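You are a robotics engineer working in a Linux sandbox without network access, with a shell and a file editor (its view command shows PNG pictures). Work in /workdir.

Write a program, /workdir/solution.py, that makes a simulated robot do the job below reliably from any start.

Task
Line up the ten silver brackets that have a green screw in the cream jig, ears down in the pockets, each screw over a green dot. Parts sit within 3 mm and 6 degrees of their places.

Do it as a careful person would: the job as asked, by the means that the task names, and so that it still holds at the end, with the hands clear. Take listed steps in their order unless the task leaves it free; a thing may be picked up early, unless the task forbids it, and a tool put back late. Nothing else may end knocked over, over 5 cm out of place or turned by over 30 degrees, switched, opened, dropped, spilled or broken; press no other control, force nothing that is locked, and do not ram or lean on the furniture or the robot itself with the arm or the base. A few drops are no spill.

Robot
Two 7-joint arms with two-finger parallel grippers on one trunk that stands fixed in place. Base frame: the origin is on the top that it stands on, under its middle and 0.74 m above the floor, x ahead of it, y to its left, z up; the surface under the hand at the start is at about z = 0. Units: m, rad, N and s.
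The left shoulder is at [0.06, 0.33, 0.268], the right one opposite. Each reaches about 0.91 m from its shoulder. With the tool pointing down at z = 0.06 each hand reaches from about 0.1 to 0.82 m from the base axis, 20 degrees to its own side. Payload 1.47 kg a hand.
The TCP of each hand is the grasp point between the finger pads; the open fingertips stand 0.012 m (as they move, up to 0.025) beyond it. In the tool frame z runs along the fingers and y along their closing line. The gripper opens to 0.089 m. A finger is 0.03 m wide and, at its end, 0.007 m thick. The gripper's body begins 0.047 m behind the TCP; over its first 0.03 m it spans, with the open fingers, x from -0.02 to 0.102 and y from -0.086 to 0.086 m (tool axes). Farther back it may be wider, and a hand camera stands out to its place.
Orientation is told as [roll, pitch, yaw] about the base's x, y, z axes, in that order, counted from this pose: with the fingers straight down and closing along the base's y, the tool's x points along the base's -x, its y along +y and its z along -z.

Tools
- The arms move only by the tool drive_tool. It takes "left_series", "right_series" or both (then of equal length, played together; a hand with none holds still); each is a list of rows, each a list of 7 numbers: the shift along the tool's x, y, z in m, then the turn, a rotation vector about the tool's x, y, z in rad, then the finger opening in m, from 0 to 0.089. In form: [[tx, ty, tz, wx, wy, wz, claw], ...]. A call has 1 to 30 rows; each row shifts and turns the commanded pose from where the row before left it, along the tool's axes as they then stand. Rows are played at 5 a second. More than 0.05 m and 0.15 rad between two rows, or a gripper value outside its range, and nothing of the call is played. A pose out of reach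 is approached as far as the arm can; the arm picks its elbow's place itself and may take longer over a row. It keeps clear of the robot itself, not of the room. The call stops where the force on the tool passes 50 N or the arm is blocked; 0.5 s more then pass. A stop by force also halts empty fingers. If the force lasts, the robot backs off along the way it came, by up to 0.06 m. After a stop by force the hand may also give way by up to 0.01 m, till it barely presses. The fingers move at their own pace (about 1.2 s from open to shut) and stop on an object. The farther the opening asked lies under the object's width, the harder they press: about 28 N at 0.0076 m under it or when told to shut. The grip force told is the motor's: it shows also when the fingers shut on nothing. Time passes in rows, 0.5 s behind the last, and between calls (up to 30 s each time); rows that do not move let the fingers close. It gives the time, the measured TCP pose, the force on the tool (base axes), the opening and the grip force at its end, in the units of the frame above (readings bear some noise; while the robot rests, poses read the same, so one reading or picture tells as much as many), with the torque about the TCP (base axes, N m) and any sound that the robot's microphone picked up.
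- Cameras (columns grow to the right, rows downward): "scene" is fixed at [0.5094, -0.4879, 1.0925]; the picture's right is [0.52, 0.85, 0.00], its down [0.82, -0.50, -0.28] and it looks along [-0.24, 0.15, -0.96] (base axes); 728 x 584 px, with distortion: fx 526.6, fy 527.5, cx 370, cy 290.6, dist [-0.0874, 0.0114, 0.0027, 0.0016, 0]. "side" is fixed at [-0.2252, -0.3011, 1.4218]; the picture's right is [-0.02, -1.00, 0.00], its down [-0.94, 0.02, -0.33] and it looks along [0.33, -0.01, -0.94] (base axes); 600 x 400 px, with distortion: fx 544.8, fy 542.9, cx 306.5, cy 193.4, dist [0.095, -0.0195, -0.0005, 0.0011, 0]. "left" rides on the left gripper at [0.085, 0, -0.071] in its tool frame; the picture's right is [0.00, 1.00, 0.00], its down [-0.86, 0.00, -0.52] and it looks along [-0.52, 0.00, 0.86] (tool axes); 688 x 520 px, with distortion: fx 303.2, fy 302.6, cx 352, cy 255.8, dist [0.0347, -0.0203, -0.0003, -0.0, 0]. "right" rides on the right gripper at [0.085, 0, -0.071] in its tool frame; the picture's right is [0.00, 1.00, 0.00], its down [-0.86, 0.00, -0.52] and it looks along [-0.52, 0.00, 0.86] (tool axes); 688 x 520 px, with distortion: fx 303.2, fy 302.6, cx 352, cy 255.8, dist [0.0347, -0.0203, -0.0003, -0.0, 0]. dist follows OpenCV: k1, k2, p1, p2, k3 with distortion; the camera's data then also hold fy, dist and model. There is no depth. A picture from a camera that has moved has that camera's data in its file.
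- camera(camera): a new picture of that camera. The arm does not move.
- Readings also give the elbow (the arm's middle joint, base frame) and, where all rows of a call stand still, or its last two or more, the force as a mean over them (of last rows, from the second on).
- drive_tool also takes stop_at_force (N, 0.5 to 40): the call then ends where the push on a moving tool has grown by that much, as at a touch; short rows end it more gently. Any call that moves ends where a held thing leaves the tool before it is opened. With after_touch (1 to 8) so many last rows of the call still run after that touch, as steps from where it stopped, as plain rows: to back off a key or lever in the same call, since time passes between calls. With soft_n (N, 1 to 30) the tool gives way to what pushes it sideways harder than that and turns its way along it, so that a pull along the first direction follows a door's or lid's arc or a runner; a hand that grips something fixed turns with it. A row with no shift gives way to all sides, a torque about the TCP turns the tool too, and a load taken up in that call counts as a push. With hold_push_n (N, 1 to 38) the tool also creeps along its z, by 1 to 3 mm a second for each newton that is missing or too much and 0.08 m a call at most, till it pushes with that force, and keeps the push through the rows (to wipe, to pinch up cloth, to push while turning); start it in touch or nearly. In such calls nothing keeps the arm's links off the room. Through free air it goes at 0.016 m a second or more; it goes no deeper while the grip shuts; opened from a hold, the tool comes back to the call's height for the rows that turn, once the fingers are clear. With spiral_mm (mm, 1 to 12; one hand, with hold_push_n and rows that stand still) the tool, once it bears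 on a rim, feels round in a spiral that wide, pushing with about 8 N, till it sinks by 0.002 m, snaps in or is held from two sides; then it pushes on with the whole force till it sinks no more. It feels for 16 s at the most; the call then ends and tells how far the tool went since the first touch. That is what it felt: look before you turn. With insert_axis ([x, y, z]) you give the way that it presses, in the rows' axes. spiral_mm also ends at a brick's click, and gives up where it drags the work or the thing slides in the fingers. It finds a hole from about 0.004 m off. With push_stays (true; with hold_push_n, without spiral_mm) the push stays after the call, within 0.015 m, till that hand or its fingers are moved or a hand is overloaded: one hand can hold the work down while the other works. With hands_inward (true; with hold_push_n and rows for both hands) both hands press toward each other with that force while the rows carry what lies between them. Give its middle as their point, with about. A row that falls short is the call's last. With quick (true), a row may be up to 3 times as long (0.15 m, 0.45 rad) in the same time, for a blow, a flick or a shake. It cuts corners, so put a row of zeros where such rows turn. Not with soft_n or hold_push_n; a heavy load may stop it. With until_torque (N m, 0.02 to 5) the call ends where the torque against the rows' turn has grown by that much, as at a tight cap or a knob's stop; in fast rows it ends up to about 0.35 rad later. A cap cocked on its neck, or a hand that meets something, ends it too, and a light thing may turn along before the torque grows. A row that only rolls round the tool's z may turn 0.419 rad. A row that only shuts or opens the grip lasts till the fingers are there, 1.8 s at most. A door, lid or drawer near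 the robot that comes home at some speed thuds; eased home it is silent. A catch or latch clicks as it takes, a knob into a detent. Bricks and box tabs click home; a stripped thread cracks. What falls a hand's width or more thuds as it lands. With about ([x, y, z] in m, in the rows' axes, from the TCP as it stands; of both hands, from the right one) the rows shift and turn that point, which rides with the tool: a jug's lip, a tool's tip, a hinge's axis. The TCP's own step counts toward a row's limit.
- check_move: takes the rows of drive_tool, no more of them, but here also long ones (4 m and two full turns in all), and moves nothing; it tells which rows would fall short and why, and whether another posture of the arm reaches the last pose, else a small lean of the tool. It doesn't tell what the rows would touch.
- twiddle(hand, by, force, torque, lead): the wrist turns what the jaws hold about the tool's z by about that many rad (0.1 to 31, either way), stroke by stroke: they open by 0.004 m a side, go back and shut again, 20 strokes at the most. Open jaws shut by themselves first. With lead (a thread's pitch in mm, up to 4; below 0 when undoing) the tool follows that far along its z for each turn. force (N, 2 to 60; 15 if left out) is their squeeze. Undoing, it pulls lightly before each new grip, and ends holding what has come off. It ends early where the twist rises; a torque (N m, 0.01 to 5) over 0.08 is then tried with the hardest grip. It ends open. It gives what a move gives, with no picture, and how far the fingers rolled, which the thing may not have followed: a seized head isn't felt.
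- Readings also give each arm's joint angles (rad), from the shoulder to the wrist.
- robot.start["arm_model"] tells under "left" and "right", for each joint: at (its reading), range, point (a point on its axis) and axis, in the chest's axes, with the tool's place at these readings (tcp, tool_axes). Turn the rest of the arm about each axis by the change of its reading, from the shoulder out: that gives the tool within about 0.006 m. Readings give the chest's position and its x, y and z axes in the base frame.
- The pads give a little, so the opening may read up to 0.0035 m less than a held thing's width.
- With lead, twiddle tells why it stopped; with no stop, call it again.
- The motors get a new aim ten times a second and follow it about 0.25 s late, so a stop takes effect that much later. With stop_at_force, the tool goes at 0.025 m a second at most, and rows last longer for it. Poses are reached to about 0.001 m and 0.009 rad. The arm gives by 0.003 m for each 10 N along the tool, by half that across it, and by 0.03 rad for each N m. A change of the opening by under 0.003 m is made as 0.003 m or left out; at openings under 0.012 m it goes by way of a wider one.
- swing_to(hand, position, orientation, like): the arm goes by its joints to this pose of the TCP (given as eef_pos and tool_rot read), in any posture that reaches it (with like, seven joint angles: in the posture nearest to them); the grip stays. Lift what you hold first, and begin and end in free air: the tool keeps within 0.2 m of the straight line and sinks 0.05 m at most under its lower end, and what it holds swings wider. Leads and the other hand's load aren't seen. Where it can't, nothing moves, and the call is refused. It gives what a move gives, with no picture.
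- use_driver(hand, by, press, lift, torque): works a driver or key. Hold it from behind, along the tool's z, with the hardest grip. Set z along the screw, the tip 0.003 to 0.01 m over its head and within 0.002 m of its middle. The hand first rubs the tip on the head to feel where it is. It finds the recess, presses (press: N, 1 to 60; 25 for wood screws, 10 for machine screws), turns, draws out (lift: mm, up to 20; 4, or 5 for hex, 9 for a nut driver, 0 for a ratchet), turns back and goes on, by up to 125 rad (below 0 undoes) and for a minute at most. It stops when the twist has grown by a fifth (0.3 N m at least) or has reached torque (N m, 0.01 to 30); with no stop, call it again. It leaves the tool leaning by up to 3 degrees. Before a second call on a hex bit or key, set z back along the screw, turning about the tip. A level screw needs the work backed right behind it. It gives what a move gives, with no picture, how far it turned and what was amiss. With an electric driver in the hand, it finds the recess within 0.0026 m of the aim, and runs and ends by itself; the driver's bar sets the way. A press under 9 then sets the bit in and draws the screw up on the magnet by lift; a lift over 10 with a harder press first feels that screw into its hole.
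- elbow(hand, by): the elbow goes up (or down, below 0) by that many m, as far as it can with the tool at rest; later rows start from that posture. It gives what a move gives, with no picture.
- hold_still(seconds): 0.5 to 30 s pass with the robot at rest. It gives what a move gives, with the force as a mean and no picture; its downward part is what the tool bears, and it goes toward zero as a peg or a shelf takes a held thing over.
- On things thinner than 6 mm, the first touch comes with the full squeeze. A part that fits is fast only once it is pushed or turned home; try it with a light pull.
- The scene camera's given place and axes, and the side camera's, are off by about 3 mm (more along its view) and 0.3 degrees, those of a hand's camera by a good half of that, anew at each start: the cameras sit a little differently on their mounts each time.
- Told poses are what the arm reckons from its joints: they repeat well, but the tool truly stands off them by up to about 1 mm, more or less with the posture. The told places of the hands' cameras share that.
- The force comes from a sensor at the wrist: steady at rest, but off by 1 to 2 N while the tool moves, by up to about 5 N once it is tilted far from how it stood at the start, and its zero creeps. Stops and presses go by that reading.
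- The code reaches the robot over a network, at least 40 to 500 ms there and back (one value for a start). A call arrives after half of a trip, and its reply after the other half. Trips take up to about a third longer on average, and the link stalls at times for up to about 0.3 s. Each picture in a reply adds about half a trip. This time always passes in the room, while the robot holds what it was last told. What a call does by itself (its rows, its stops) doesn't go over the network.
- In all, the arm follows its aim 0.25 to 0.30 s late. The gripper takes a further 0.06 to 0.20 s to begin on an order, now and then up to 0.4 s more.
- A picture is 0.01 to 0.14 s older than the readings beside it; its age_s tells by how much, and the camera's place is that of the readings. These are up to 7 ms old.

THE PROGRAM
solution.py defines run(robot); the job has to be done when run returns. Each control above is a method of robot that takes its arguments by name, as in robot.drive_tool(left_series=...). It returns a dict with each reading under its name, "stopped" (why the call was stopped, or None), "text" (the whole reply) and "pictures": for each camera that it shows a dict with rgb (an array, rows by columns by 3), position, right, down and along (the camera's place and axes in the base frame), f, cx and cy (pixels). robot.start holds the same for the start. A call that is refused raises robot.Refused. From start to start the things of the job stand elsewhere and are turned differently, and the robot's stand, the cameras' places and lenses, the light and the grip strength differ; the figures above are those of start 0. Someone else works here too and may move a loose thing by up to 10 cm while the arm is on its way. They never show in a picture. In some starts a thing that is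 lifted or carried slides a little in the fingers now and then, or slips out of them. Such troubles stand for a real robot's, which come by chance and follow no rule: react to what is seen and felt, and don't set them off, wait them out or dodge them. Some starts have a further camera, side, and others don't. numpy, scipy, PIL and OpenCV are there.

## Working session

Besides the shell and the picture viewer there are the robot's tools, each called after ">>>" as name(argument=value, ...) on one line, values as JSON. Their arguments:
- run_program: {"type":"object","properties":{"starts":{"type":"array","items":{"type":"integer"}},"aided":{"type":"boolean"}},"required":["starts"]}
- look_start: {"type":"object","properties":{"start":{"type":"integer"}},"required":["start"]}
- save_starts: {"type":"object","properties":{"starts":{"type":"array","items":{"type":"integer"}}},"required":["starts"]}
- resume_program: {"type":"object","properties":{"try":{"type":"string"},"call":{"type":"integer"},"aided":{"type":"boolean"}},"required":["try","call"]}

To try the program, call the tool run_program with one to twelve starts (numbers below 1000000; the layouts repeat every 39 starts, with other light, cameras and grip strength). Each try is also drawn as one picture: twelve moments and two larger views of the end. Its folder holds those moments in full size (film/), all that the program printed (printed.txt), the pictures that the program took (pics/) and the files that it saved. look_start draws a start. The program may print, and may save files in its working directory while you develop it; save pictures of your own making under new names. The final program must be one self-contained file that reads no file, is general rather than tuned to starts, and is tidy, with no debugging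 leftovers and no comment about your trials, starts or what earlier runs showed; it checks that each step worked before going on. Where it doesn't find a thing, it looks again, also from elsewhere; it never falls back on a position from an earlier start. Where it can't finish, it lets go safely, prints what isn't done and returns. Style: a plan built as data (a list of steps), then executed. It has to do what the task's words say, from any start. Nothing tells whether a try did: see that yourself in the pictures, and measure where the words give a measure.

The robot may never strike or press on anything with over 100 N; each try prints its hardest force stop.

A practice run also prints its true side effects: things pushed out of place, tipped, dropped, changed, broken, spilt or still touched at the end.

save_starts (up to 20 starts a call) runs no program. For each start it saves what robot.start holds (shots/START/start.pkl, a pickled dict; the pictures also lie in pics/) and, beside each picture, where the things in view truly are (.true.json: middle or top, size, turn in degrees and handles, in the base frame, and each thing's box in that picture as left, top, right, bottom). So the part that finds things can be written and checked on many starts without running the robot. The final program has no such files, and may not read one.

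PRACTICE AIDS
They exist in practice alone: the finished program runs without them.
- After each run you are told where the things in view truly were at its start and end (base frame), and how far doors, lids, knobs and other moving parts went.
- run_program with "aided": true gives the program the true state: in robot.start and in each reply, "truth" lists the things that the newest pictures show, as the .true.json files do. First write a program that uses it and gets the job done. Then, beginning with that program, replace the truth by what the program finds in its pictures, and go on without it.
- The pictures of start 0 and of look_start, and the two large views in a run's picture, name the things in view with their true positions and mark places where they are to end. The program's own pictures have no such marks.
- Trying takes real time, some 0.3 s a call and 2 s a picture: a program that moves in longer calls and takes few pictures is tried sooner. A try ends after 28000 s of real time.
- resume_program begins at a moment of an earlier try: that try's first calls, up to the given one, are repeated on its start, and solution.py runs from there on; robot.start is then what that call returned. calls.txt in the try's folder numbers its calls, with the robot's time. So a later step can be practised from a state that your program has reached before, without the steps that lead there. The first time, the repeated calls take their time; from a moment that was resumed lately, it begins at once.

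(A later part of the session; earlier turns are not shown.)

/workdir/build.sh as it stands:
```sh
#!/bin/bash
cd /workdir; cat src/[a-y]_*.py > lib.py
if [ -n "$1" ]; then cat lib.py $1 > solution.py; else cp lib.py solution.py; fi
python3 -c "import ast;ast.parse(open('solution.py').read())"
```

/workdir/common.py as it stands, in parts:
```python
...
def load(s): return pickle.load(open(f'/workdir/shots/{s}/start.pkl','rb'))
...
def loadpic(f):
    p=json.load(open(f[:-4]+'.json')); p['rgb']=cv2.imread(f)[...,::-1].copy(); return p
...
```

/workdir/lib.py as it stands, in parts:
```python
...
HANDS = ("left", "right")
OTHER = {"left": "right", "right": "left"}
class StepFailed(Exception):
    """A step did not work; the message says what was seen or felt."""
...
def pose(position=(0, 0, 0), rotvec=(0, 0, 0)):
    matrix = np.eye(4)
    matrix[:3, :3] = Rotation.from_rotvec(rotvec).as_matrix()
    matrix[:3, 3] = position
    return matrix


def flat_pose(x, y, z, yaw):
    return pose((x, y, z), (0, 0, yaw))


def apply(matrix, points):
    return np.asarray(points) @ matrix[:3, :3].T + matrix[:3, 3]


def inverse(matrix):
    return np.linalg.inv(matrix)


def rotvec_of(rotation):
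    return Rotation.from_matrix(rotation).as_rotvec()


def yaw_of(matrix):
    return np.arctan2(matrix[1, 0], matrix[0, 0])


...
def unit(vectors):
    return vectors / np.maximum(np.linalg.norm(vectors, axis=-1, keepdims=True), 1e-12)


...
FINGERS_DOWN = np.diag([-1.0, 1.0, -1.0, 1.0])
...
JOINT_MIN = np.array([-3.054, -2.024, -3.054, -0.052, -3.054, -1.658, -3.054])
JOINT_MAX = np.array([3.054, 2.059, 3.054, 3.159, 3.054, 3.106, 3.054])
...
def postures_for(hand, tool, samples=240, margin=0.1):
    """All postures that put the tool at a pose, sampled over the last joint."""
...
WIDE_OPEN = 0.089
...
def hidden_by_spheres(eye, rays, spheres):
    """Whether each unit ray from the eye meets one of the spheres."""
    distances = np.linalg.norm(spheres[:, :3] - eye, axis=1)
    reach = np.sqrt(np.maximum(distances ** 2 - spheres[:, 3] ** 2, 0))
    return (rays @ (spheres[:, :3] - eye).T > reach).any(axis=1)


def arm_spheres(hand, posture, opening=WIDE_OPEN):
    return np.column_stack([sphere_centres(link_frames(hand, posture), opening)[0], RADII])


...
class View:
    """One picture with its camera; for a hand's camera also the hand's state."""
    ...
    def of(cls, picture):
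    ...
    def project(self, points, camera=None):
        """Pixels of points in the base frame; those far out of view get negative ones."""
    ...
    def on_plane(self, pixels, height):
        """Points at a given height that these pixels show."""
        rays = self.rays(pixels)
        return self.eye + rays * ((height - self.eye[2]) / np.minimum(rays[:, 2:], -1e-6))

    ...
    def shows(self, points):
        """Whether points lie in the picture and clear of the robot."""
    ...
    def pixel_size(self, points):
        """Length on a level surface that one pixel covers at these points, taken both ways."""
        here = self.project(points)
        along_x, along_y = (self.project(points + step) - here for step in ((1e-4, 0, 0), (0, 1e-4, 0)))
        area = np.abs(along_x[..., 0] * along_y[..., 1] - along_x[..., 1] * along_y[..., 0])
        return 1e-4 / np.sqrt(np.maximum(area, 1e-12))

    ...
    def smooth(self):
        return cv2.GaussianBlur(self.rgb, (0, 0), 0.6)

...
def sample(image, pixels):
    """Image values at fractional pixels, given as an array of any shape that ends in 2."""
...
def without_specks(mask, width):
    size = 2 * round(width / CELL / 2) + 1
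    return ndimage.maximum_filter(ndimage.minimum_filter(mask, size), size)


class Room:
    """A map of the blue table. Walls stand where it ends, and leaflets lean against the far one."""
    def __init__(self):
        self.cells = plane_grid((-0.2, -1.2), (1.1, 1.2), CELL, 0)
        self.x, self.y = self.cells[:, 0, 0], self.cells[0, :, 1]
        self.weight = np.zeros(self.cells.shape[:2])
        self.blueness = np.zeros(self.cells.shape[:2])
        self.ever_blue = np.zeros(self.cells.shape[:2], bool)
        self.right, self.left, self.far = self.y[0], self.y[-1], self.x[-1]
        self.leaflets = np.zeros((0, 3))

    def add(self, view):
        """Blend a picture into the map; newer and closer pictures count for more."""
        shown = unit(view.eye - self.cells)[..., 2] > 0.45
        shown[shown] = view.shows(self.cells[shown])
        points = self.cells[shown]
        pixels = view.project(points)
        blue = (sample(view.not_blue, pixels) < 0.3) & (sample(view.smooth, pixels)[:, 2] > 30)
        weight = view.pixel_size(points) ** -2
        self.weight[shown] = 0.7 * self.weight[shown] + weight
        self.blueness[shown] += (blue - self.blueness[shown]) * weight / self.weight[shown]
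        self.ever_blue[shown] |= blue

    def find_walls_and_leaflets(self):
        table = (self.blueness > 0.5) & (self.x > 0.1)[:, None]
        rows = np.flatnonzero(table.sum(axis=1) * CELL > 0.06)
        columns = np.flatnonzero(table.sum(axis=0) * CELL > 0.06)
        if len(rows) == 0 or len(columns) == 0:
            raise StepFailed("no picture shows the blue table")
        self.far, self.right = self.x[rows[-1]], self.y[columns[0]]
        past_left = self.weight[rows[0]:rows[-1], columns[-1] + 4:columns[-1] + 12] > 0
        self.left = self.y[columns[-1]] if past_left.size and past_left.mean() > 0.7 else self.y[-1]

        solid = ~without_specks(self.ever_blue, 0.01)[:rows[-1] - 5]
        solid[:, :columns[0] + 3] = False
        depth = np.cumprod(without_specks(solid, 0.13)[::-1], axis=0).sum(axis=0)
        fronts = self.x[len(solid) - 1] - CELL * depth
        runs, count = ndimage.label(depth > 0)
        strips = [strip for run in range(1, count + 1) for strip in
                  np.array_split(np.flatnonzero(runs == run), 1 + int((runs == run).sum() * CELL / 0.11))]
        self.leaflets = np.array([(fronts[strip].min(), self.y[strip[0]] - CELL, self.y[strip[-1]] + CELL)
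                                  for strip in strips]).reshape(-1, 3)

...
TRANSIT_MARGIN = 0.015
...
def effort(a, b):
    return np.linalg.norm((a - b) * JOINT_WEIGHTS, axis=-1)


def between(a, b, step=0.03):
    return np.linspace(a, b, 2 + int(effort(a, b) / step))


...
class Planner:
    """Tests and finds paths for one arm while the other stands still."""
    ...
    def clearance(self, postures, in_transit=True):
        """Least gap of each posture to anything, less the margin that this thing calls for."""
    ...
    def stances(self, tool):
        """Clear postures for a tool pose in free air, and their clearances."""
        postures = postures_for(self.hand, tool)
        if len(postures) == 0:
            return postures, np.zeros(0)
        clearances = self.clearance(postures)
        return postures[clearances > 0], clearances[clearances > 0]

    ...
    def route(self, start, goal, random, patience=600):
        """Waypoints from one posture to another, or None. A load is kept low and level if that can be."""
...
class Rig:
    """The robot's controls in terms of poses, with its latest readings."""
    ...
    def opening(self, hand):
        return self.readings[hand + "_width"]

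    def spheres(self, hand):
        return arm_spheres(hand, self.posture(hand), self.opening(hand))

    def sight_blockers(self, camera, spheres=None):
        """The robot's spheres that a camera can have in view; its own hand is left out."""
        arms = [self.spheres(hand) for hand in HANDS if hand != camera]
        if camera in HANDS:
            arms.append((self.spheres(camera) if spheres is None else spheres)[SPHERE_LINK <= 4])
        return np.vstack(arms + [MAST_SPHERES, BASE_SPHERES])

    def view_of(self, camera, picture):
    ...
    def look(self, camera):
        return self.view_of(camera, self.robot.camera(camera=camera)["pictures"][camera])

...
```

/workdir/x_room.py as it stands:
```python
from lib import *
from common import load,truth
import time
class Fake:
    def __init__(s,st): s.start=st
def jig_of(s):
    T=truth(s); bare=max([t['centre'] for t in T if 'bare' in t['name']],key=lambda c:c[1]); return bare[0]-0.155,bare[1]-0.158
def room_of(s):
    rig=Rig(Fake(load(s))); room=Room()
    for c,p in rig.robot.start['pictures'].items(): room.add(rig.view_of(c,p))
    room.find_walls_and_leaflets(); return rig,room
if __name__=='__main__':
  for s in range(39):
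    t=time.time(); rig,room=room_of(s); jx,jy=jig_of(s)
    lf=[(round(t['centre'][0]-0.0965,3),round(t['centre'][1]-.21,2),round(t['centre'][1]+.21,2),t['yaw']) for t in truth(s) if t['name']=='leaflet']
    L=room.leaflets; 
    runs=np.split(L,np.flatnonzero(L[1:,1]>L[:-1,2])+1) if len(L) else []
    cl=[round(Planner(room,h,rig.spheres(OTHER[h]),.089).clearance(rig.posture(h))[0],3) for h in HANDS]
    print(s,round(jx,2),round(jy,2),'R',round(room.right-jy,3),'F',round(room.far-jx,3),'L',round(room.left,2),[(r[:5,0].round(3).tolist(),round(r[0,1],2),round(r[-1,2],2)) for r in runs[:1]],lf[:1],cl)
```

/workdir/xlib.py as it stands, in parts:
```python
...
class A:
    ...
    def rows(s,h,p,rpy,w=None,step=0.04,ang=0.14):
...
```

```bash
cd /workdir && python3 - <<'EOF'
s=open('src/e_room.py').read()
s=s.replace('''        self.ever_blue = np.zeros(self.cells.shape[:2], bool)
''','').replace('''        self.ever_blue[shown] |= blue
''','').replace("solid = ~without_specks(self.ever_blue, 0.01)[:rows[-1] - 5]","solid = self.blueness[:rows[-1] - 5] < 0.3")
open('src/e_room.py','w').write(s)
EOF
./build.sh; python3 - <<'EOF'
from lib import *
from x_room import *
rig,room=room_of(1)
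for x,z in ((0.16,0.45),(0.2,0.45),(0.2,0.5),(0.14,0.5)):
    T=flat_pose(x,-0.33,z,np.pi)@FINGERS_DOWN
    Q=postures_for('right',T,samples=241); q=Q[np.abs(Q[:,[0,2,4,6]]).sum(1).argmin()]
    S=arm_spheres('right',q)
    print(x,z,q.round(2),Planner(room,'right',rig.spheres('left')+[0,2,0,0],.089).clearance(q),(S[:,:3]-S[:,3:]).min(0).round(2),(S[:,:3]+S[:,3:]).max(0).round(2))
import glob,json
P=np.array([load(s)['pictures'][c]['position'] for s in range(39) for c in ('scene','side')]); print(P[:,2].min(), np.sort(P[:,2])[:10])
EOF
python3 x_room.py | sed 's/np.float64//g' | cut -c1-150 | head -14; grep -n "Refused" x_probe.py xlib.py | head
```

```text
0.16 0.45 [-0.   -1.07  0.    2.1   0.    2.11  0.  ] [0.03633828] [-0.23 -0.45  0.13] [ 0.27 -0.2   0.75]
0.2 0.45 [-0.   -0.96  0.    2.09  0.    2.02  0.  ] [0.03633828] [-0.2  -0.45  0.13] [ 0.31 -0.2   0.75]
0.2 0.5 [-0.   -0.85  0.    1.87  0.    2.13  0.  ] [0.03633828] [-0.18 -0.45  0.13] [ 0.31 -0.2   0.8 ]
0.14 0.5 [-0.   -0.99  0.    1.89  0.    2.24  0.  ] [0.03633828] [-0.21 -0.45  0.13] [ 0.25 -0.2   0.8 ]
0.3545 [0.3545 0.4638 0.493  0.663  0.6753 0.6923 0.6945 0.7194 0.7289 0.7477]
0 0.3 -0.3 R -0.54 F 0.44 L 1.19 [([0.53, 0.53, 0.525, 0.525, 0.525], (-0.64), (-0.18))] [(0.527, -0.61, -0.19, -90.0)] [(0.022), (0.003)]
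1 0.3 0.0 R -0.55 F 0.445 L 1.19 [([0.55, 0.55, 0.55, 0.55, 0.55], (-0.22), (0.23))] [(0.55, -0.19, 0.23, -90.0)] [(0.048), (0.022)]
2 0.3 -0.1 R -0.54 F 0.445 L 1.19 [([0.545, 0.545, 0.545, 0.545], (-0.34), (0.1))] [(0.542, -0.32, 0.1, -90.0)] [(0.022), (0.008)]
3 0.3 -0.1 R -0.535 F 0.44 L 1.19 [([0.525, 0.525, 0.525, 0.53], (-0.34), (0.1))] [(0.528, -0.33, 0.09, -91.0)] [(0.022), (0.024)]
4 0.3 -0.1 R -0.545 F 0.445 L 1.19 [([0.54, 0.54, 0.54, 0.54], (-0.32), (0.12))] [(0.542, -0.32, 0.1, -90.0)] [(0.022), (0.028)]
5 0.3 -0.1 R -0.54 F 0.445 L 1.19 [([0.545, 0.54, 0.54, 0.54], (-0.33), (0.11))] [(0.542, -0.31, 0.11, -88.0)] [(0.024), (0.025)]
6 0.25 -0.35 R -0.54 F 0.44 L 1.19 [([0.49, 0.48, 0.48, 0.48], (-0.59), (-0.16))] [(0.485, -0.58, -0.16, -87.0)] [(0.021), (0.029)]
7 0.2 -0.3 R -0.54 F 0.445 L 1.19 [([0.44, 0.44, 0.445, 0.445, 0.45], (-0.55), (-0.11))] [(0.445, -0.53, -0.11, -92.0)] [(0.021), (0.052)]
8 0.3 -0.1 R -0.54 F 0.44 L 1.19 [([0.54, 0.54, 0.54, 0.54, 0.54], (-0.4), (0.11))] [(0.542, -0.32, 0.1, -90.0)] [(0.024), (-0.0)]
9 0.25 -0.05 R -0.545 F 0.44 L 1.19 [([0.495, 0.495, 0.495, 0.495, 0.495], (-0.3), (0.21))] [(0.495, -0.21, 0.21, -90.0)] [(0.024), (-0.008)]
10 0.25 -0.05 R -0.54 F 0.435 L 1.19 [([0.49, 0.49, 0.49, 0.49, 0.49], (-0.28), (0.18))] [(0.494, -0.26, 0.16, -89.0)] [(0.023), (0.022)]
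11 0.3 0.0 R -0.545 F 0.44 L 1.19 [([0.545, 0.545, 0.545, 0.545, 0.545], (-0.28), (0.19))] [(0.543, -0.24, 0.18, -90.0)] [(0.025), (0.025)]
12 0.3 0.0 R -0.545 F 0.44 L 1.19 [([0.545, 0.545, 0.545, 0.545, 0.55], (-0.23), (0.22))] [(0.546, -0.2, 0.22, -91.0)] [(0.021), (0.022)]
13 0.3 -0.1 R -0.545 F 0.44 L 1.19 [([0.54, 0.54, 0.54, 0.54, 0.54], (-0.39), (0.08))] [(0.539, -0.34, 0.08, -90.0)] [(0.022), (0.005)]
```

```bash
cd /workdir && python3 - <<'EOF'
from common import *
for s in range(39):
    for c in ('scene','side'):
        p=load(s)['pictures'][c]
        if p['position'][2]<0.9: print(s,c,p['position'],np.round(p['along'],2))
EOF
cat x_probe.py | head -40; grep -rn -i "refus" runs/*/printed.txt | head -3 | cut -c1-300
```

```text
2 scene [0.1734 0.7403 0.7477] [ 0.21 -0.71 -0.67]
9 scene [0.3218 0.7303 0.7663] [-0.19 -0.69 -0.7 ]
10 scene [0.274  0.658  0.8025] [-0.15 -0.61 -0.78]
13 scene [-0.1042 -0.0252  0.7865] [ 0.39 -0.18 -0.9 ]
13 side [0.4264 0.5808 0.6753] [-0.16 -0.71 -0.69]
14 side [0.1272 0.8456 0.493 ] [ 0.32 -0.83 -0.46]
15 scene [0.5767 0.5259 0.899 ] [-0.28 -0.44 -0.85]
15 side [0.0781 0.8792 0.4638] [ 0.13 -0.91 -0.38]
16 scene [-0.1066 -0.044   0.7942] [ 0.41 -0.34 -0.85]
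18 scene [0.3534 0.7829 0.6923] [-0.07 -0.75 -0.66]
19 scene [0.1297 0.7836 0.7289] [ 0.12 -0.71 -0.7 ]
20 scene [0.1374 0.7291 0.7194] [ 0.12 -0.74 -0.67]
21 scene [0.6119 0.744  0.663 ] [-0.28 -0.73 -0.62]
29 scene [0.592  1.1258 0.8873] [-0.2  -0.78 -0.59]
30 scene [0.4829 0.5642 0.8756] [-0.16 -0.58 -0.8 ]
31 side [0.3401 0.8129 0.3545] [-0.25 -0.93 -0.26]
32 scene [0.6038 0.792  0.6945] [-0.27 -0.68 -0.68]
33 scene [0.3167 0.7016 0.8055] [ 0.01 -0.72 -0.69]
35 scene [-0.1004 -0.0019  0.7851] [ 0.41 -0.01 -0.91]
36 scene [-0.2158  0.3712  0.8543] [ 0.4  -0.51 -0.77]
def run(robot):
    import pickle,re
    h='left'; L=robot.start; rng=np.random.default_rng(0); log=[]
    def down(x,y,z,yaw): return flat_pose(x,y,z,yaw)@FINGERS_DOWN
    def swing(T):
        Q=postures_for(h,T,960); q=Q[np.argmin(np.abs(Q[:,2])+np.abs(Q[:,4]))]
        return robot.swing_to(hand=h,position=T[:3,3].tolist(),orientation=Rotation.from_matrix((T@FINGERS_DOWN)[:3,:3]).as_euler('xyz').tolist(),like=q.tolist())
    swing(down(0.35,0.2,0.2,-0.4))
    swing(down(0.33,0.2,0.2,2.6))
    for spot,tgt,n in (((0.3,0.2,0.07),(0.06,0.33),50),((0.22,0.03,0.07),(0,0),40),((0.25,-0.05,0.07),(0.06,-0.33),40),((0.33,0.2,0.2),None,40)):
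        L=swing(down(*spot,2.4)); q=np.array(L['left_joint angles']); T0=tool_pose(h,q)
        for i in range(n):
            R=Rotation.from_rotvec([0,0,rng.uniform(-2,2)]).as_matrix()@Rotation.from_rotvec([*rng.uniform(-.6,.6,2),0]).as_matrix()@T0[:3,:3]
            T1=T0.copy(); T1[:3,:3]=R; T2=T1.copy()
            if tgt is None:
                T2=pose(rng.uniform(-.15,.15,3))@T1@pose(rotvec=[*rng.uniform(-1.5,1.5,2),0])
            else: T2[:3,3]=[tgt[0]+rng.uniform(-.03,.03),tgt[1]+rng.uniform(-.03,.03),rng.uniform(0.03,0.08)]
            way=[T0,T1]+[blend(T1,T2,s) for s in np.linspace(0,1,30)[1:]]
            rows=[]
            for a,b in zip(way,way[1:]):
                d=inverse(a)@b; rows.append([*d[:3,3].tolist(),*rotvec_of(d[:3,:3]).tolist(),0.0888])
            t=robot.check_move(left_series=rows)['text']
            log.append((q,L['right_joint angles'],way,t))
            if i<2: print(t[:400])
    pickle.dump(log,open('log.pkl','wb'))
runs/004_start27/printed.txt:2:refused it found no way there; nothing moved
runs/004_start27/printed.txt:3:refused it found no way there; nothing moved
runs/004_start27/printed.txt:4:refused it found no way there; nothing moved
```

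```bash
cd /workdir && cat > src/h_jig.py <<'EOF'
# ------------------------------------------------------------------ the jig

POCKETS = 10
PITCH = 0.04
JIG_FLOOR = 0.008
DOT_IN_POCKET = np.array([0.0083, 0.0132, 0])
DOT_DIAMETER = 0.01


def pocket_pose(jig, number):
    """Where a bracket lies in a pocket. The jig's frame is a bracket's, midway along the row."""
    return jig @ pose((0, (number - (POCKETS - 1) / 2) * PITCH, 0))


def dot_places(jig):
    return np.array([apply(pocket_pose(jig, number), DOT_IN_POCKET) for number in range(POCKETS)])


def find_dots(view):
    """Pixels of the middles of the round green dots that lie wholly in view on a cream ground."""
    count, labels, boxes, _ = cv2.connectedComponentsWithStats((view.greenness > 0.5).astype(np.uint8))
    around = np.linspace(0, 2 * np.pi, 16, endpoint=False)
    ring = 0.9 * DOT_DIAMETER * np.column_stack([np.cos(around), np.sin(around), 0 * around])
    dots = []
    for label in np.flatnonzero(boxes[1:, cv2.CC_STAT_AREA] >= 8) + 1:
        points = view.on_plane(np.argwhere(labels == label)[:, ::-1], JIG_FLOOR)
        areas = view.pixel_size(points) ** 2
        if not 0.7 < np.sqrt(4 * areas.sum() / np.pi) / DOT_DIAMETER < 1.3:
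            continue
        middle = np.average(points, axis=0, weights=areas)
        narrow, wide = np.sqrt(np.linalg.eigvalsh(np.cov(points[:, :2].T, aweights=areas)))
        ground = view.project(middle + ring)
        if (wide - narrow < 0.0001 + 0.25 * np.sqrt(areas.mean()) and view.shows(middle + ring).all()
                and sample(view.not_blue, ground).min() > 0.7 and sample(view.greenness, ground).max() < 0.3):
            dots.append(view.project(middle))
    return np.array(dots).reshape(-1, 2)


def dots_on_floor(view):
    pixels = find_dots(view)
    return pixels, view.on_plane(pixels, JIG_FLOOR) if len(pixels) else np.zeros((0, 3))


def find_jig(views):
    """The jig's pose from its row of ten dots, or None."""
    dots = np.vstack([dots_on_floor(view)[1] for view in views])
    lengths = np.linalg.norm(dots[:, None] - dots, axis=2)
    rows = [np.linspace(dots[a], dots[b], POCKETS)
            for a, b in np.argwhere(np.abs(lengths - (POCKETS - 1) * PITCH) < PITCH / 4)]

    def misses(row):
        return np.minimum(np.linalg.norm(row[:, None] - dots, axis=2).min(axis=1), 0.01)

    row = min(rows, key=lambda row: misses(row).sum(), default=None)
    if row is None or (misses(row) < 0.01).sum() < POCKETS - 3:
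        return None

    # The dots lie off the jig's middle line, on the side where less of the jig is left.
    along = unit(row[-1] - row[0])
    aside = np.linspace(0.05, 0.08, 13)[:, None, None] * np.cross(along, (0, 0, 1))
    one, other = (row + aside).reshape(-1, 3), (row - aside).reshape(-1, 3)
    surplus = sum(((sample(view.not_blue, view.project(one)) - sample(view.not_blue, view.project(other)))
                   * (view.shows(one) & view.shows(other))).sum() for view in views)
    yaw = np.arctan2(along[1], along[0]) + (np.pi / 2 if surplus > 0 else -np.pi / 2)
    return flat_pose(*row.mean(axis=0)[:2], JIG_FLOOR, yaw) @ pose(-DOT_IN_POCKET)


def match_dots(view, jig, within):
    """The dots found in a picture: their pixels, their pocket numbers and how far off they lie."""
    pixels, points = dots_on_floor(view)
    offsets = points[:, None] - dot_places(jig)
    found, numbers = np.nonzero(np.linalg.norm(offsets, axis=2) < within)
    return pixels[found], numbers, offsets[found, numbers]


def calibrate(views, mount, jig):
    """A hand camera's true mount and the jig's pose that explain the dots best, and the misfit in pixels."""
    matches = [match_dots(view, jig, PITCH / 3)[:2] for view in views]
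    spread = np.array([0.002] * 3 + [0.003] * 3 + [0.02, 0.02, 0.05])

    def varied(change):
        return mount @ pose(change[:3], change[3:6]), jig @ flat_pose(*change[6:8], 0, change[8])

    def misfit(change):
        new_mount, new_jig = varied(change)
        dots = dot_places(new_jig)
        return np.concatenate([(view.project(dots[numbers], view.tool @ new_mount) - pixels).ravel()
                               for view, (pixels, numbers) in zip(views, matches)])

    best = least_squares(lambda change: np.concatenate([misfit(change), change / spread]), np.zeros(9),
                         x_scale=spread, loss="soft_l1").x
    return *varied(best), misfit(best)


EOF
cat > src/m_mover.py <<'EOF'
# ------------------------------------------------------- moving and looking

PARKED = np.array([0, -0.96, 0, 2.09, 0, 2.02, 0])
ALL_HEADINGS = np.arange(12) * np.pi / 6


def viewpoint(target, height, heading):
    """Tool pose at a given height whose camera sees a spot of the table from the side of the heading."""
    offset = 0.45 * (height + 0.071) - 0.085
    x, y = target[0] + offset * np.cos(heading), target[1] + offset * np.sin(heading)
    return flat_pose(x, y, height, heading + np.pi) @ FINGERS_DOWN


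def posture_cost(postures, clearances):
    """Penalty for postures close to an obstacle or to a joint's end."""
    slack = np.minimum(postures - JOINT_MIN, JOINT_MAX - postures)
    return 100 * np.maximum(TRANSIT_MARGIN - clearances, 0) + 4 * np.maximum(0.25 - slack, 0).sum(axis=-1)


class Mover:
    """Moves one arm at a time along planned paths; the other waits folded above its shoulder."""

    def __init__(self, rig, room):
        self.rig, self.room = rig, room
        self.random = np.random.default_rng(0)
        self.working = None

    def planner(self, hand, opening=WIDE_OPEN, load=None):
        """A planner for the time when the other arm is parked."""
        return Planner(self.room, hand, arm_spheres(OTHER[hand], PARKED), opening, load)

    def is_near(self, hand, posture, within):
        return np.abs(self.rig.spheres(hand) - arm_spheres(hand, posture, self.rig.opening(hand))).max() < within

    def travel(self, hand, goal, load=None):
        """Swing to a posture in short steps, planning anew where the arm strays."""
        for attempt in range(4):
            planner = Planner(self.room, hand, self.rig.spheres(OTHER[hand]), self.rig.opening(hand), load)
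            path = planner.route(self.rig.posture(hand), goal, self.random)
            if path is None:
                break
            stops = [stop for a, b in zip(path, path[1:]) for stop in between(a, b, 0.7 / (1 + attempt))[1:]]
            if all(self.rig.swing(hand, stop) and self.is_near(hand, stop, 0.03) for stop in stops):
                return
        raise StepFailed(f"the {hand} arm found no way to its next posture")

    def park(self, hand):
        if not self.is_near(hand, PARKED, 0.03):
            self.travel(hand, PARKED)

    def take_turn(self, hand):
        self.park(OTHER[hand])
        self.working = hand

    def look_at(self, target, height, headings=ALL_HEADINGS, hands=HANDS):
        """A picture of a spot from the viewpoint that is easiest to reach, or None if there is none."""
        choices = []
        for hand in hands:
            planner = self.planner(hand, self.rig.opening(hand))
            for heading in headings:
                tool = viewpoint(target, height, heading)
                postures, clearances = planner.stances(tool)
                if len(postures) == 0:
                    continue
                costs = effort(postures, self.rig.posture(hand)) + posture_cost(postures, clearances)
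                best = postures[costs.argmin()]
                eye = (tool @ self.rig.mount[hand])[:3, 3]
                blockers = self.rig.sight_blockers(hand, arm_spheres(hand, best))
                if not hidden_by_spheres(eye, unit(np.array([[*target[:2], 0]]) - eye), blockers)[0]:
                    choices.append((costs.min() + 2 * (hand != self.working), hand, best))
        for _, hand, posture in sorted(choices, key=lambda choice: choice[0])[:3]:
            try:
                self.take_turn(hand)
                self.travel(hand, posture)
            except StepFailed:
                continue
            return self.rig.look(hand)
        return None


EOF
cat > x_run1.py <<'EOF'
def run(robot):
    import pickle,time
    print('Refused' in dir(robot))
    rig=Rig(robot); room=Room(); mv=Mover(rig,room); log=[]
    sw=rig.swing
    def swing(h,q):
        q0=rig.posture(h); t0=rig.readings['time']; ok=sw(h,q)
        print('swing',h,ok,(q-q0).round(2),'err',np.abs(rig.posture(h)-q).max().round(2),np.abs(rig.spheres(h)-arm_spheres(h,q,rig.opening(h))).max().round(3),round(rig.readings['time']-t0,1),rig.readings['stopped']); return ok
    rig.swing=swing
    for c,p in robot.start['pictures'].items(): room.add(rig.view_of(c,p))
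    room.find_walls_and_leaflets()
    views=[]
    for y in np.arange(0.55,room.right+0.1,-0.25):
        v=mv.look_at((room.far-0.44,y),0.34,(np.pi/2,-np.pi/2),('left',) if y>0 else ('right',))
        print('look',y,v is not None)
        if v: views.append(v); room.add(v)
    room.find_walls_and_leaflets(); print(room.right,room.far,room.leaflets)
    jig=find_jig(views); print(jig)
    for h in ('right','left'):
        D=dot_places(jig); D=D[np.argsort(D[:,1])]; tgt=D[3] if h=='right' else D[6]
        mine=[v for v in views if v.hand==h]
        for k,ht in enumerate((0.07,0.12,0.07,0.12)):
            v=mv.look_at(tgt,ht,k*np.pi/2+np.array([0,-.4,.4]),(h,))
            if v: mine.append(v); views.append(v)
        m,j,res=calibrate(mine,rig.mount[h],jig); d=inverse(rig.mount[h])@m
        print(h,d[:3,3].round(4),rotvec_of(d[:3,:3]).round(4),j[:3,3].round(4),yaw_of(j),len(res),res.std()); rig.mount[h]=m
    T=[t for t in robot.start['truth'] if 'bracket' in t['name']]
    for t in T[:3]:
        for k in (0,1,2,3):
            v=mv.look_at(t['centre'],0.06,np.radians(t['yaw'])+k*np.pi/2+np.array([0,-.4,.4]))
            if v: views.append(v)
    for v in views:
        v.rgb=v.rgb.astype(np.uint8)
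        for k in ('smooth','not_blue','greenness'): v.__dict__.pop(k,None)
    pickle.dump(([v.__dict__ for v in views],rig.told_mount,rig.mount),open('views.pkl','wb'))
EOF
./build.sh x_run1.py; python3 - <<'EOF'
from lib import *
from common import *
vs=[]
for n in (2,4,6,9):
    v=View.of(loadpic(f'runs/003_start2/pics/{n:03d}_right.png')); v.covered=np.zeros((520,688),np.float32); vs.append(v)
    print(dots_on_floor(v)[1][:,:2].round(4).tolist())
print(find_jig(vs))
EOF
```

```text
[[0.3092, -0.1529], [0.3091, -0.1126], [0.3092, -0.0722], [0.3091, -0.0319], [0.309, 0.0085], [0.3092, -0.274], [0.3092, -0.2338], [0.3091, -0.1934]]
[[0.3094, -0.0325], [0.3094, 0.0081], [0.3092, 0.0487], [0.3094, -0.1136], [0.3094, -0.073], [0.3096, -0.2756], [0.3095, -0.2352], [0.3096, -0.1947], [0.3096, -0.1542]]
[[0.3102, -0.2755], [0.3102, -0.2347], [0.3101, -0.153], [0.3101, -0.1121], [0.3101, -0.0711], [0.3102, -0.1939]]
[[0.3099, -0.2737], [0.3099, -0.2329], [0.31, -0.192], [0.3099, -0.1513]]
None
```

>>> run_program(starts=[0,9], aided=true)

```text
start 0: the program crashed; ended at 38 s after 21 calls; force stops 0; side effects: none; picture: runs/007_start0/film.png
truly, at the start (base frame, m): zinc bracket middle [0.157, -0.19, 0.01], turned 157.0 degrees; zinc bracket middle [0.183, 0.061, 0.01], turned -104.0 degrees; zinc bracket middle [0.407, 0.082, 0.01], turned -46.0 degrees; zinc bracket middle [0.291, 0.014, 0.01], turned -67.0 degrees; zinc bracket middle [0.44, -0.217, 0.01], turned -11.0 degrees; zinc bracket middle [0.439, -0.374, 0.01], turned 17.0 degrees; zinc bracket middle [0.364, -0.638, 0.01], turned 10.0 degrees; zinc bracket middle [0.327, -0.752, 0.01], turned 68.0 degrees; zinc bracket middle [0.114, -0.689, 0.01], turned 30.0 degrees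; zinc bracket middle [0.136, -0.51, 0.01], turned 157.0 degrees; bare zinc bracket middle [0.455, -0.142, 0.01], turned 3.0 degrees; socket face middle [0.305, 0.143, 0.009], turned 5.0 degrees; wall plate middle [0.43, 0.258, 0.021], turned -90.0 degrees; leaflet middle [0.624, -0.396, 0.133], turned -90.0 degrees; tinned contact middle [0.28, 0.233, 0.015], turned 0.0 degrees
truly, at the end (base frame, m): zinc bracket middle [0.157, -0.19, 0.01], turned 157.0 degrees; zinc bracket middle [0.183, 0.061, 0.01], turned -104.0 degrees; zinc bracket middle [0.407, 0.082, 0.01], turned -46.0 degrees; zinc bracket middle [0.291, 0.014, 0.01], turned -67.0 degrees; zinc bracket middle [0.44, -0.217, 0.01], turned -11.0 degrees; zinc bracket middle [0.439, -0.374, 0.01], turned 17.0 degrees; zinc bracket middle [0.364, -0.638, 0.01], turned 10.0 degrees; zinc bracket middle [0.327, -0.752, 0.01], turned 68.0 degrees; zinc bracket middle [0.114, -0.689, 0.01], turned 30.0 degrees; zinc bracket middle [0.136, -0.51, 0.01], turned 157.0 degrees; bare zinc bracket middle [0.455, -0.557, 0.01], turned 171.0 degrees; brass contact middle [0.28, 0.323, 0.015], turned 0.0 degrees; brass contact middle [0.28, 0.293, 0.015], turned 0.0 degrees; tinned contact middle [0.28, 0.263, 0.015], turned 0.0 degrees
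 -0.54] err 0.0 0.001 1.6 None
swing right True [ 0.51 -0.23  0.   -0.02  0.    0.25 -0.53] err 0.0 0.001 1.6 None
swing left True [-0.26 -0.26 -0.25  0.2  -0.03  0.04  1.08] err 0.07 0.004 3.0 None
swing left True [-0.32 -0.26 -0.18  0.2  -0.05  0.04  1.09] err 0.08 0.006 2.3 None
swing left True [-0.33 -0.25 -0.18  0.19 -0.02  0.04  1.07] err 0.04 0.003 2.2 None
look 0.55 True
swing left True [ 0.11 -0.24  0.2   0.18  0.03  0.07  0.31] err 0.03 0.005 2.8 None
swing left True [ 0.15 -0.24  0.18  0.18  0.02  0.07  0.33] err 0.04 0.007 1.4 None
look 0.30000000000000004 True
swing left True [ 0.28  0.15  0.43 -0.11  0.27 -0.06  0.61] err 0.03 0.004 2.1 None
look 0.050000000000000044 True
swing left True [-0.09 -0.16 -0.16 -0.08 -0.1   0.25 -1.  ] err 0.01 0.002 3.4 None
swing left True [-0.08 -0.16 -0.17 -0.08 -0.1   0.25 -1.  ] err 0.0 0.0 2.1 None
swing right True [-0.    0.15  0.07  0.29  0.06 -0.44  1.62] err 0.03 0.006 3.0 None
look -0.19999999999999996 True
swing right True [-0.27  0.26 -0.42 -0.18 -0.24 -0.1  -0.6 ] err 0.01 0.001 3.0 None
look -0.44999999999999996 True
swing right True [-0.    0.06 -0.05 -0.05 -0.   -0.01 -1.63] err 0.01 0.001 4.0 None
swing right True [-0.01  0.06 -0.04 -0.04 -0.   -0.02 -1.63] err 0.01 0.001 2.8 None
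look -0.7 True
-0.8400000000000076 0.7400000000000009 [[ 0.525 -0.61  -0.495]
 [ 0.525 -0.5   -0.39 ]
 [ 0.525 -0.395 -0.285]
 [ 0.525 -0.29  -0.18 ]
 [ 0.54   0.265  0.38 ]
 [ 0.54   0.375  0.485]
 [ 0.54   0.48   0.59 ]
 [ 0.54   0.585  0.695]
 [-0.205  0.8    0.905]
 [-0.205  0.9    1.005]
 [-0.205  1.     1.105]
 [-0.205  1.1    1.2  ]]
None
Traceback (most recent call last):
  File "solution.py", line 873, in run
    D=dot_places(jig); D=D[np.argsort(D[:,1])]; tgt=D[3] if h=='right' else D[6]
  File "solution.py", line 695, in dot_places
    return np.array([apply(pocket_pose(jig, number), DOT_IN_POCKET) for number in range(POCKETS)])
                           ~~~~~~~~~~~^^^^^^^^^^^^^
  File "solution.py", line 691, in pocket_pose
    return jig @ pose((0, (number - (POCKETS - 1) / 2) * PITCH, 0))
           ~~~~^~~~~~~~~~~~~~~~~~~~~~~~~~~~~~~~~~~~~~~~~~~~~~~~~~~~
ValueError: matmul: Input operand 0 does not have enough dimensions (has 0, gufunc core with signature (n?,k),(k,m?)->(n?,m?) requires 1)

start 9: the program crashed; ended at 35 s after 19 calls; force stops 0; side effects: none; picture: runs/007_start9/film.png
truly, at the start (base frame, m): zinc bracket middle [0.092, 0.231, 0.01], turned -165.0 degrees; zinc bracket middle [0.226, 0.322, 0.01], turned 3.0 degrees; zinc bracket middle [0.379, 0.245, 0.01], turned -114.0 degrees; zinc bracket middle [0.147, 0.037, 0.01], turned 73.0 degrees; zinc bracket middle [0.412, 0.014, 0.01], turned 0.0 degrees; zinc bracket middle [0.419, -0.108, 0.01], turned 164.0 degrees; zinc bracket middle [0.175, -0.409, 0.01], turned -151.0 degrees; zinc bracket middle [0.309, -0.394, 0.01], turned 151.0 degrees; zinc bracket middle [0.053, -0.217, 0.01], turned -18.0 degrees; zinc bracket middle [0.46, -0.397,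 0.01], turned -139.0 degrees; bare zinc bracket middle [0.405, 0.108, 0.01], turned 3.0 degrees; leaflet middle [0.592, -0.004, 0.133], turned -90.0 degrees; bare zinc bracket middle [0.405, -0.307, 0.01], turned 171.0 degrees; socket face middle [0.255, 0.393, 0.009], turned 5.0 degrees
truly, at the end (base frame, m): zinc bracket middle [0.092, 0.231, 0.01], turned -165.0 degrees; zinc bracket middle [0.226, 0.322, 0.01], turned 3.0 degrees; zinc bracket middle [0.379, 0.245, 0.01], turned -114.0 degrees; zinc bracket middle [0.147, 0.037, 0.01], turned 73.0 degrees; zinc bracket middle [0.412, 0.014, 0.01], turned 0.0 degrees; zinc bracket middle [0.419, -0.108, 0.01], turned 164.0 degrees; zinc bracket middle [0.175, -0.409, 0.01], turned -151.0 degrees; zinc bracket middle [0.309, -0.394, 0.01], turned 151.0 degrees; zinc bracket middle [0.053, -0.217, 0.01], turned -18.0 degrees; zinc bracket middle [0.46, -0.397, 0.01], turned -139.0 degrees; bare zinc bracket middle [0.405, -0.307, 0.01], turned 171.0 degrees; socket face middle [0.255, 0.393, 0.009], turned 5.0 degrees
 err 0.01 0.001 1.6 None
swing left True [-0.27 -0.42 -0.08  0.16 -0.15  0.24  0.49] err 0.02 0.003 1.6 None
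swing left True [-0.25 -0.42 -0.09  0.16 -0.16  0.24  0.51] err 0.0 0.001 2.4 None
look 0.55 True
swing left True [ 0.3   0.14  0.46  0.01  0.38 -0.11  0.61] err 0.01 0.003 2.3 None
look 0.30000000000000004 True
swing left True [-0.01  0.05  0.05 -0.03  0.04 -0.02  1.6 ] err 0.02 0.004 4.2 None
swing left True [ 0.02  0.05  0.04 -0.03  0.03 -0.03  1.62] err 0.01 0.001 2.8 None
look 0.050000000000000044 True
swing left True [-0.24 -0.1  -0.09 -0.12 -0.06  0.23 -1.09] err 0.02 0.005 2.9 None
swing left True [-0.22 -0.1  -0.1  -0.12 -0.07  0.23 -1.08] err 0.0 0.001 2.2 None
swing right True [-0.   -0.03  0.08  0.36  0.07 -0.34  1.62] err 0.03 0.007 2.8 None
look -0.19999999999999996 True
swing right True [ 0.02 -0.   -0.08  0.   -0.06 -0.   -1.6 ] err 0.02 0.004 3.6 None
swing right True [ 0.    0.   -0.07  0.   -0.06 -0.   -1.61] err 0.01 0.001 2.9 None
look -0.44999999999999996 True
-0.5950000000000129 0.6950000000000007 [[ 4.95000000e-01 -2.15000000e-01 -1.05000000e-01]
 [ 4.95000000e-01 -1.10000000e-01 -2.54284441e-14]
 [ 4.95000000e-01 -5.00000000e-03  1.05000000e-01]
 [ 4.95000000e-01  1.00000000e-01  2.10000000e-01]
 [ 4.95000000e-01  5.20000000e-01  6.25000000e-01]
 [ 4.95000000e-01  6.20000000e-01  7.25000000e-01]
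 [ 4.95000000e-01  7.20000000e-01  8.20000000e-01]
 [ 4.95000000e-01  8.15000000e-01  9.15000000e-01]
 [ 4.95000000e-01  9.10000000e-01  1.01000000e+00]
 [ 5.25000000e-01  1.00500000e+00  1.10500000e+00]
 [ 5.30000000e-01  1.10000000e+00  1.20000000e+00]]
None
Traceback (most recent call last):
  File "solution.py", line 873, in run
    D=dot_places(jig); D=D[np.argsort(D[:,1])]; tgt=D[3] if h=='right' else D[6]
  File "solution.py", line 695, in dot_places
    return np.array([apply(pocket_pose(jig, number), DOT_IN_POCKET) for number in range(POCKETS)])
                           ~~~~~~~~~~~^^^^^^^^^^^^^
  File "solution.py", line 691, in pocket_pose
    return jig @ pose((0, (number - (POCKETS - 1) / 2) * PITCH, 0))
           ~~~~^~~~~~~~~~~~~~~~~~~~~~~~~~~~~~~~~~~~~~~~~~~~~~~~~~~~
ValueError: matmul: Input operand 0 does not have enough dimensions (has 0, gufunc core with signature (n?,k),(k,m?)->(n?,m?) requires 1)
```

```bash
cd /workdir && ls runs/007_start0/pics/*.png | tr '\n' ' '; head -2 runs/007_start0/printed.txt; python3 - <<'EOF'
import cv2,numpy as np,glob
from lib import *
from common import *
fs=sorted(glob.glob('runs/007_start0/pics/0*.png'))[4:]
ims=[cv2.imread(f) for f in fs]
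cv2.imwrite('v/a.png',np.vstack([np.hstack(ims[2:4]),np.hstack(ims[4:6])]))
for f in fs:
    v=View.of(loadpic(f)); v.covered=np.zeros((520,688),np.float32)
    print(dots_on_floor(v)[1][:,:2].round(4).tolist())
EOF
```

```text
runs/007_start0/pics/000_left.png runs/007_start0/pics/000_right.png runs/007_start0/pics/000_scene.png runs/007_start0/pics/000_side.png runs/007_start0/pics/008_left.png runs/007_start0/pics/012_left.png runs/007_start0/pics/014_left.png runs/007_start0/pics/020_right.png runs/007_start0/pics/022_right.png runs/007_start0/pics/026_right.png True
swing right True [ 0.51 -0.23  0.   -0.02  0.    0.25 -0.53] err 0.02 0.002 1.7 None
[]
[]
[]
[[0.3088, -0.4336]]
[]
[]
```

View /workdir/v/a.png

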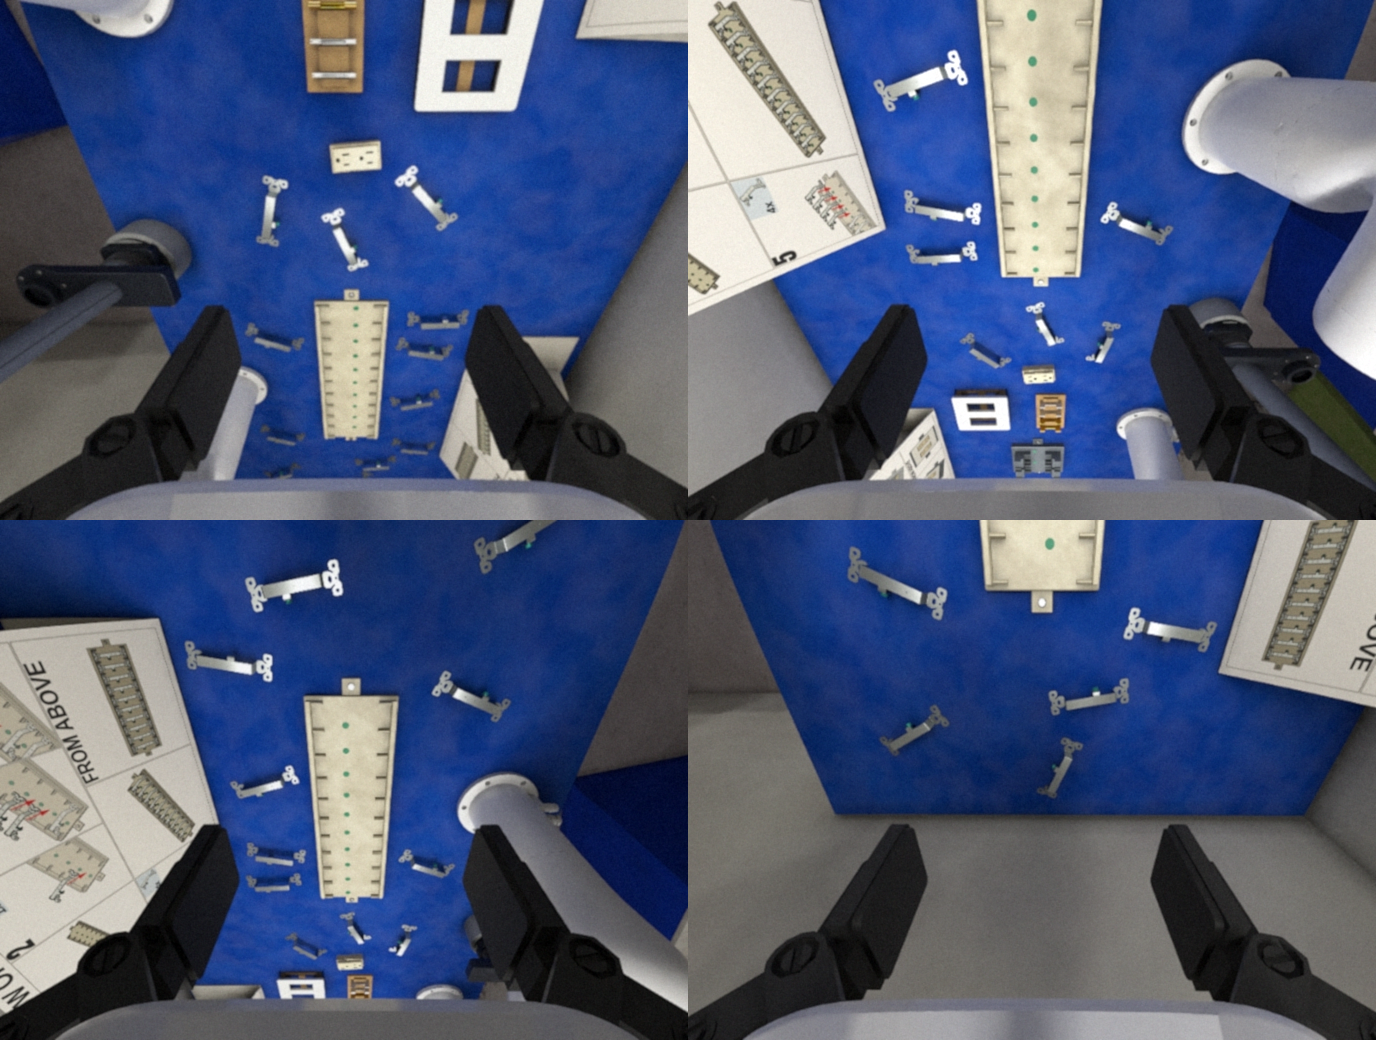

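```bash
cd /workdir && python3 - <<'EOF'
from lib import *
from x_room import *
import pickle
rows=[];tiles=[]
for s in range(39):
    rig=Rig(Fake(load(s))); jx,jy=jig_of(s); D=dot_places(flat_pose(jx,jy,JIG_FLOOR,0))
    for c,p in rig.robot.start['pictures'].items():
        v=rig.view_of(c,p); ok=v.shows(D); 
        if not ok.any(): continue
        ps=v.pixel_size(D); i=np.argmin(np.where(ok,ps,9))
        if ps[i]>0.0025: continue
        u=v.project(D[i]).round().astype(int); r=int(0.014/ps[i])
        P=v.smooth[max(u[1]-r,0):u[1]+r+1,max(u[0]-r,0):u[0]+r+1].reshape(-1,3)
        g=(P[:,1]-P[:,0])/(P[:,1]+P[:,0]+12); k=g.argmax()
        rows.append((round(float(g[k]),2),s,c,round(ps[i]*1000,1),P[k].round().astype(int).tolist(),np.median(P,0).round().astype(int).tolist(),round(float(np.median(g)),2)))
rows.sort()
for r in rows[:14]+rows[-5:]: print(r)
print(len(rows),min(r[-1] for r in rows),max(r[-1] for r in rows))
print(sorted((r[0],r[3],r[-1]) for r in rows if r[2] in HANDS))
EOF
```

```text
(0.13, 37, 'side', np.float64(2.5), [83, 109, 88], [162, 160, 143], -0.01)
(0.15, 10, 'side', np.float64(2.2), [95, 130, 101], [217, 202, 177], -0.04)
(0.15, 25, 'side', np.float64(2.4), [70, 96, 71], [161, 145, 123], -0.05)
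(0.17, 17, 'scene', np.float64(2.1), [90, 129, 95], [191, 182, 154], -0.02)
(0.17, 34, 'side', np.float64(2.5), [82, 119, 97], [182, 185, 170], 0.01)
(0.19, 18, 'side', np.float64(2.2), [79, 119, 92], [196, 191, 169], -0.01)
(0.2, 14, 'side', np.float64(2.3), [104, 161, 104], [248, 242, 191], -0.01)
(0.2, 29, 'scene', np.float64(2.2), [81, 126, 89], [185, 180, 154], -0.02)
(0.21, 0, 'scene', np.float64(2.1), [78, 124, 93], [200, 192, 166], -0.02)
(0.21, 31, 'side', np.float64(2.5), [72, 114, 83], [170, 170, 146], -0.02)
(0.21, 35, 'scene', np.float64(2.3), [86, 136, 95], [224, 212, 176], -0.03)
(0.22, 19, 'side', np.float64(2.1), [51, 84, 59], [143, 138, 115], -0.02)
(0.22, 22, 'side', np.float64(2.3), [79, 126, 99], [210, 205, 183], -0.01)
(0.22, 31, 'scene', np.float64(2.2), [60, 98, 75], [162, 153, 135], -0.03)
(0.39, 32, 'left', np.float64(1.1), [60, 144, 107], [219, 207, 181], -0.03)
(0.4, 21, 'left', np.float64(1.0), [64, 159, 116], [245, 230, 199], -0.03)
(0.4, 26, 'left', np.float64(1.0), [56, 139, 97], [211, 198, 164], -0.03)
(0.41, 3, 'left', np.float64(1.1), [54, 136, 101], [193, 196, 174], 0.01)
(0.43, 21, 'scene', np.float64(1.6), [52, 142, 97], [215, 203, 172], -0.03)
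91 -0.07 0.02
[(0.25, np.float64(1.7), 0.0), (0.25, np.float64(1.8), -0.01), (0.26, np.float64(0.7), 0.0), (0.26, np.float64(0.9), -0.01), (0.27, np.float64(0.8), -0.03), (0.27, np.float64(0.9), -0.04), (0.27, np.float64(1.9), -0.01), (0.28, np.float64(1.7), -0.0), (0.29, np.float64(0.7), -0.03), (0.29, np.float64(0.7), -0.03), (0.29, np.float64(0.7), -0.01), (0.29, np.float64(0.8), -0.02), (0.29, np.float64(0.9), -0.02), (0.29, np.float64(0.9), -0.01), (0.29, np.float64(1.1), -0.02), (0.29, np.float64(1.1), -0.02), (0.29, np.float64(1.7), 0.0), (0.3, np.float64(0.9), -0.04), (0.3, np.float64(0.9), -0.01), (0.3, np.float64(1.0), -0.03), (0.3, np.float64(1.1), -0.02), (0.3, np.float64(1.5), 0.0), (0.31, np.float64(0.8), -0.02), (0.31, np.float64(0.8), -0.0), (0.31, np.float64(1.1), -0.02), (0.31, np.float64(1.2), -0.04), (0.32, np.float64(0.9), -0.02), (0.32, np.float64(0.9), -0.01), (0.33, np.float64(1.1), -0.01), (0.33, np.float64(1.8), -0.03), (0.34, np.float64(0.7), -0.02), (0.34, np.float64(0.9), 0.0), (0.34, np.float64(0.9), -0.0), (0.34, np.float64(1.7), -0.01), (0.35, np.float64(1.0), -0.01), (0.35, np.float64(1.1), -0.02), (0.37, np.float64(1.0), -0.04), (0.38, np.float64(1.0), -0.02), (0.39, np.float64(0.8), -0.0), (0.39, np.float64(0.9), -0.03), (0.39, np.float64(0.9), -0.02), (0.39, np.float64(0.9), 0.02), (0.39, np.float64(1.1), -0.03), (0.39, np.float64(1.1), -0.02), (0.4, np.float64(1.0), -0.03), (0.4, np.float64(1.0), -0.03), (0.41, np.float64(1.1), 0.01)]
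```

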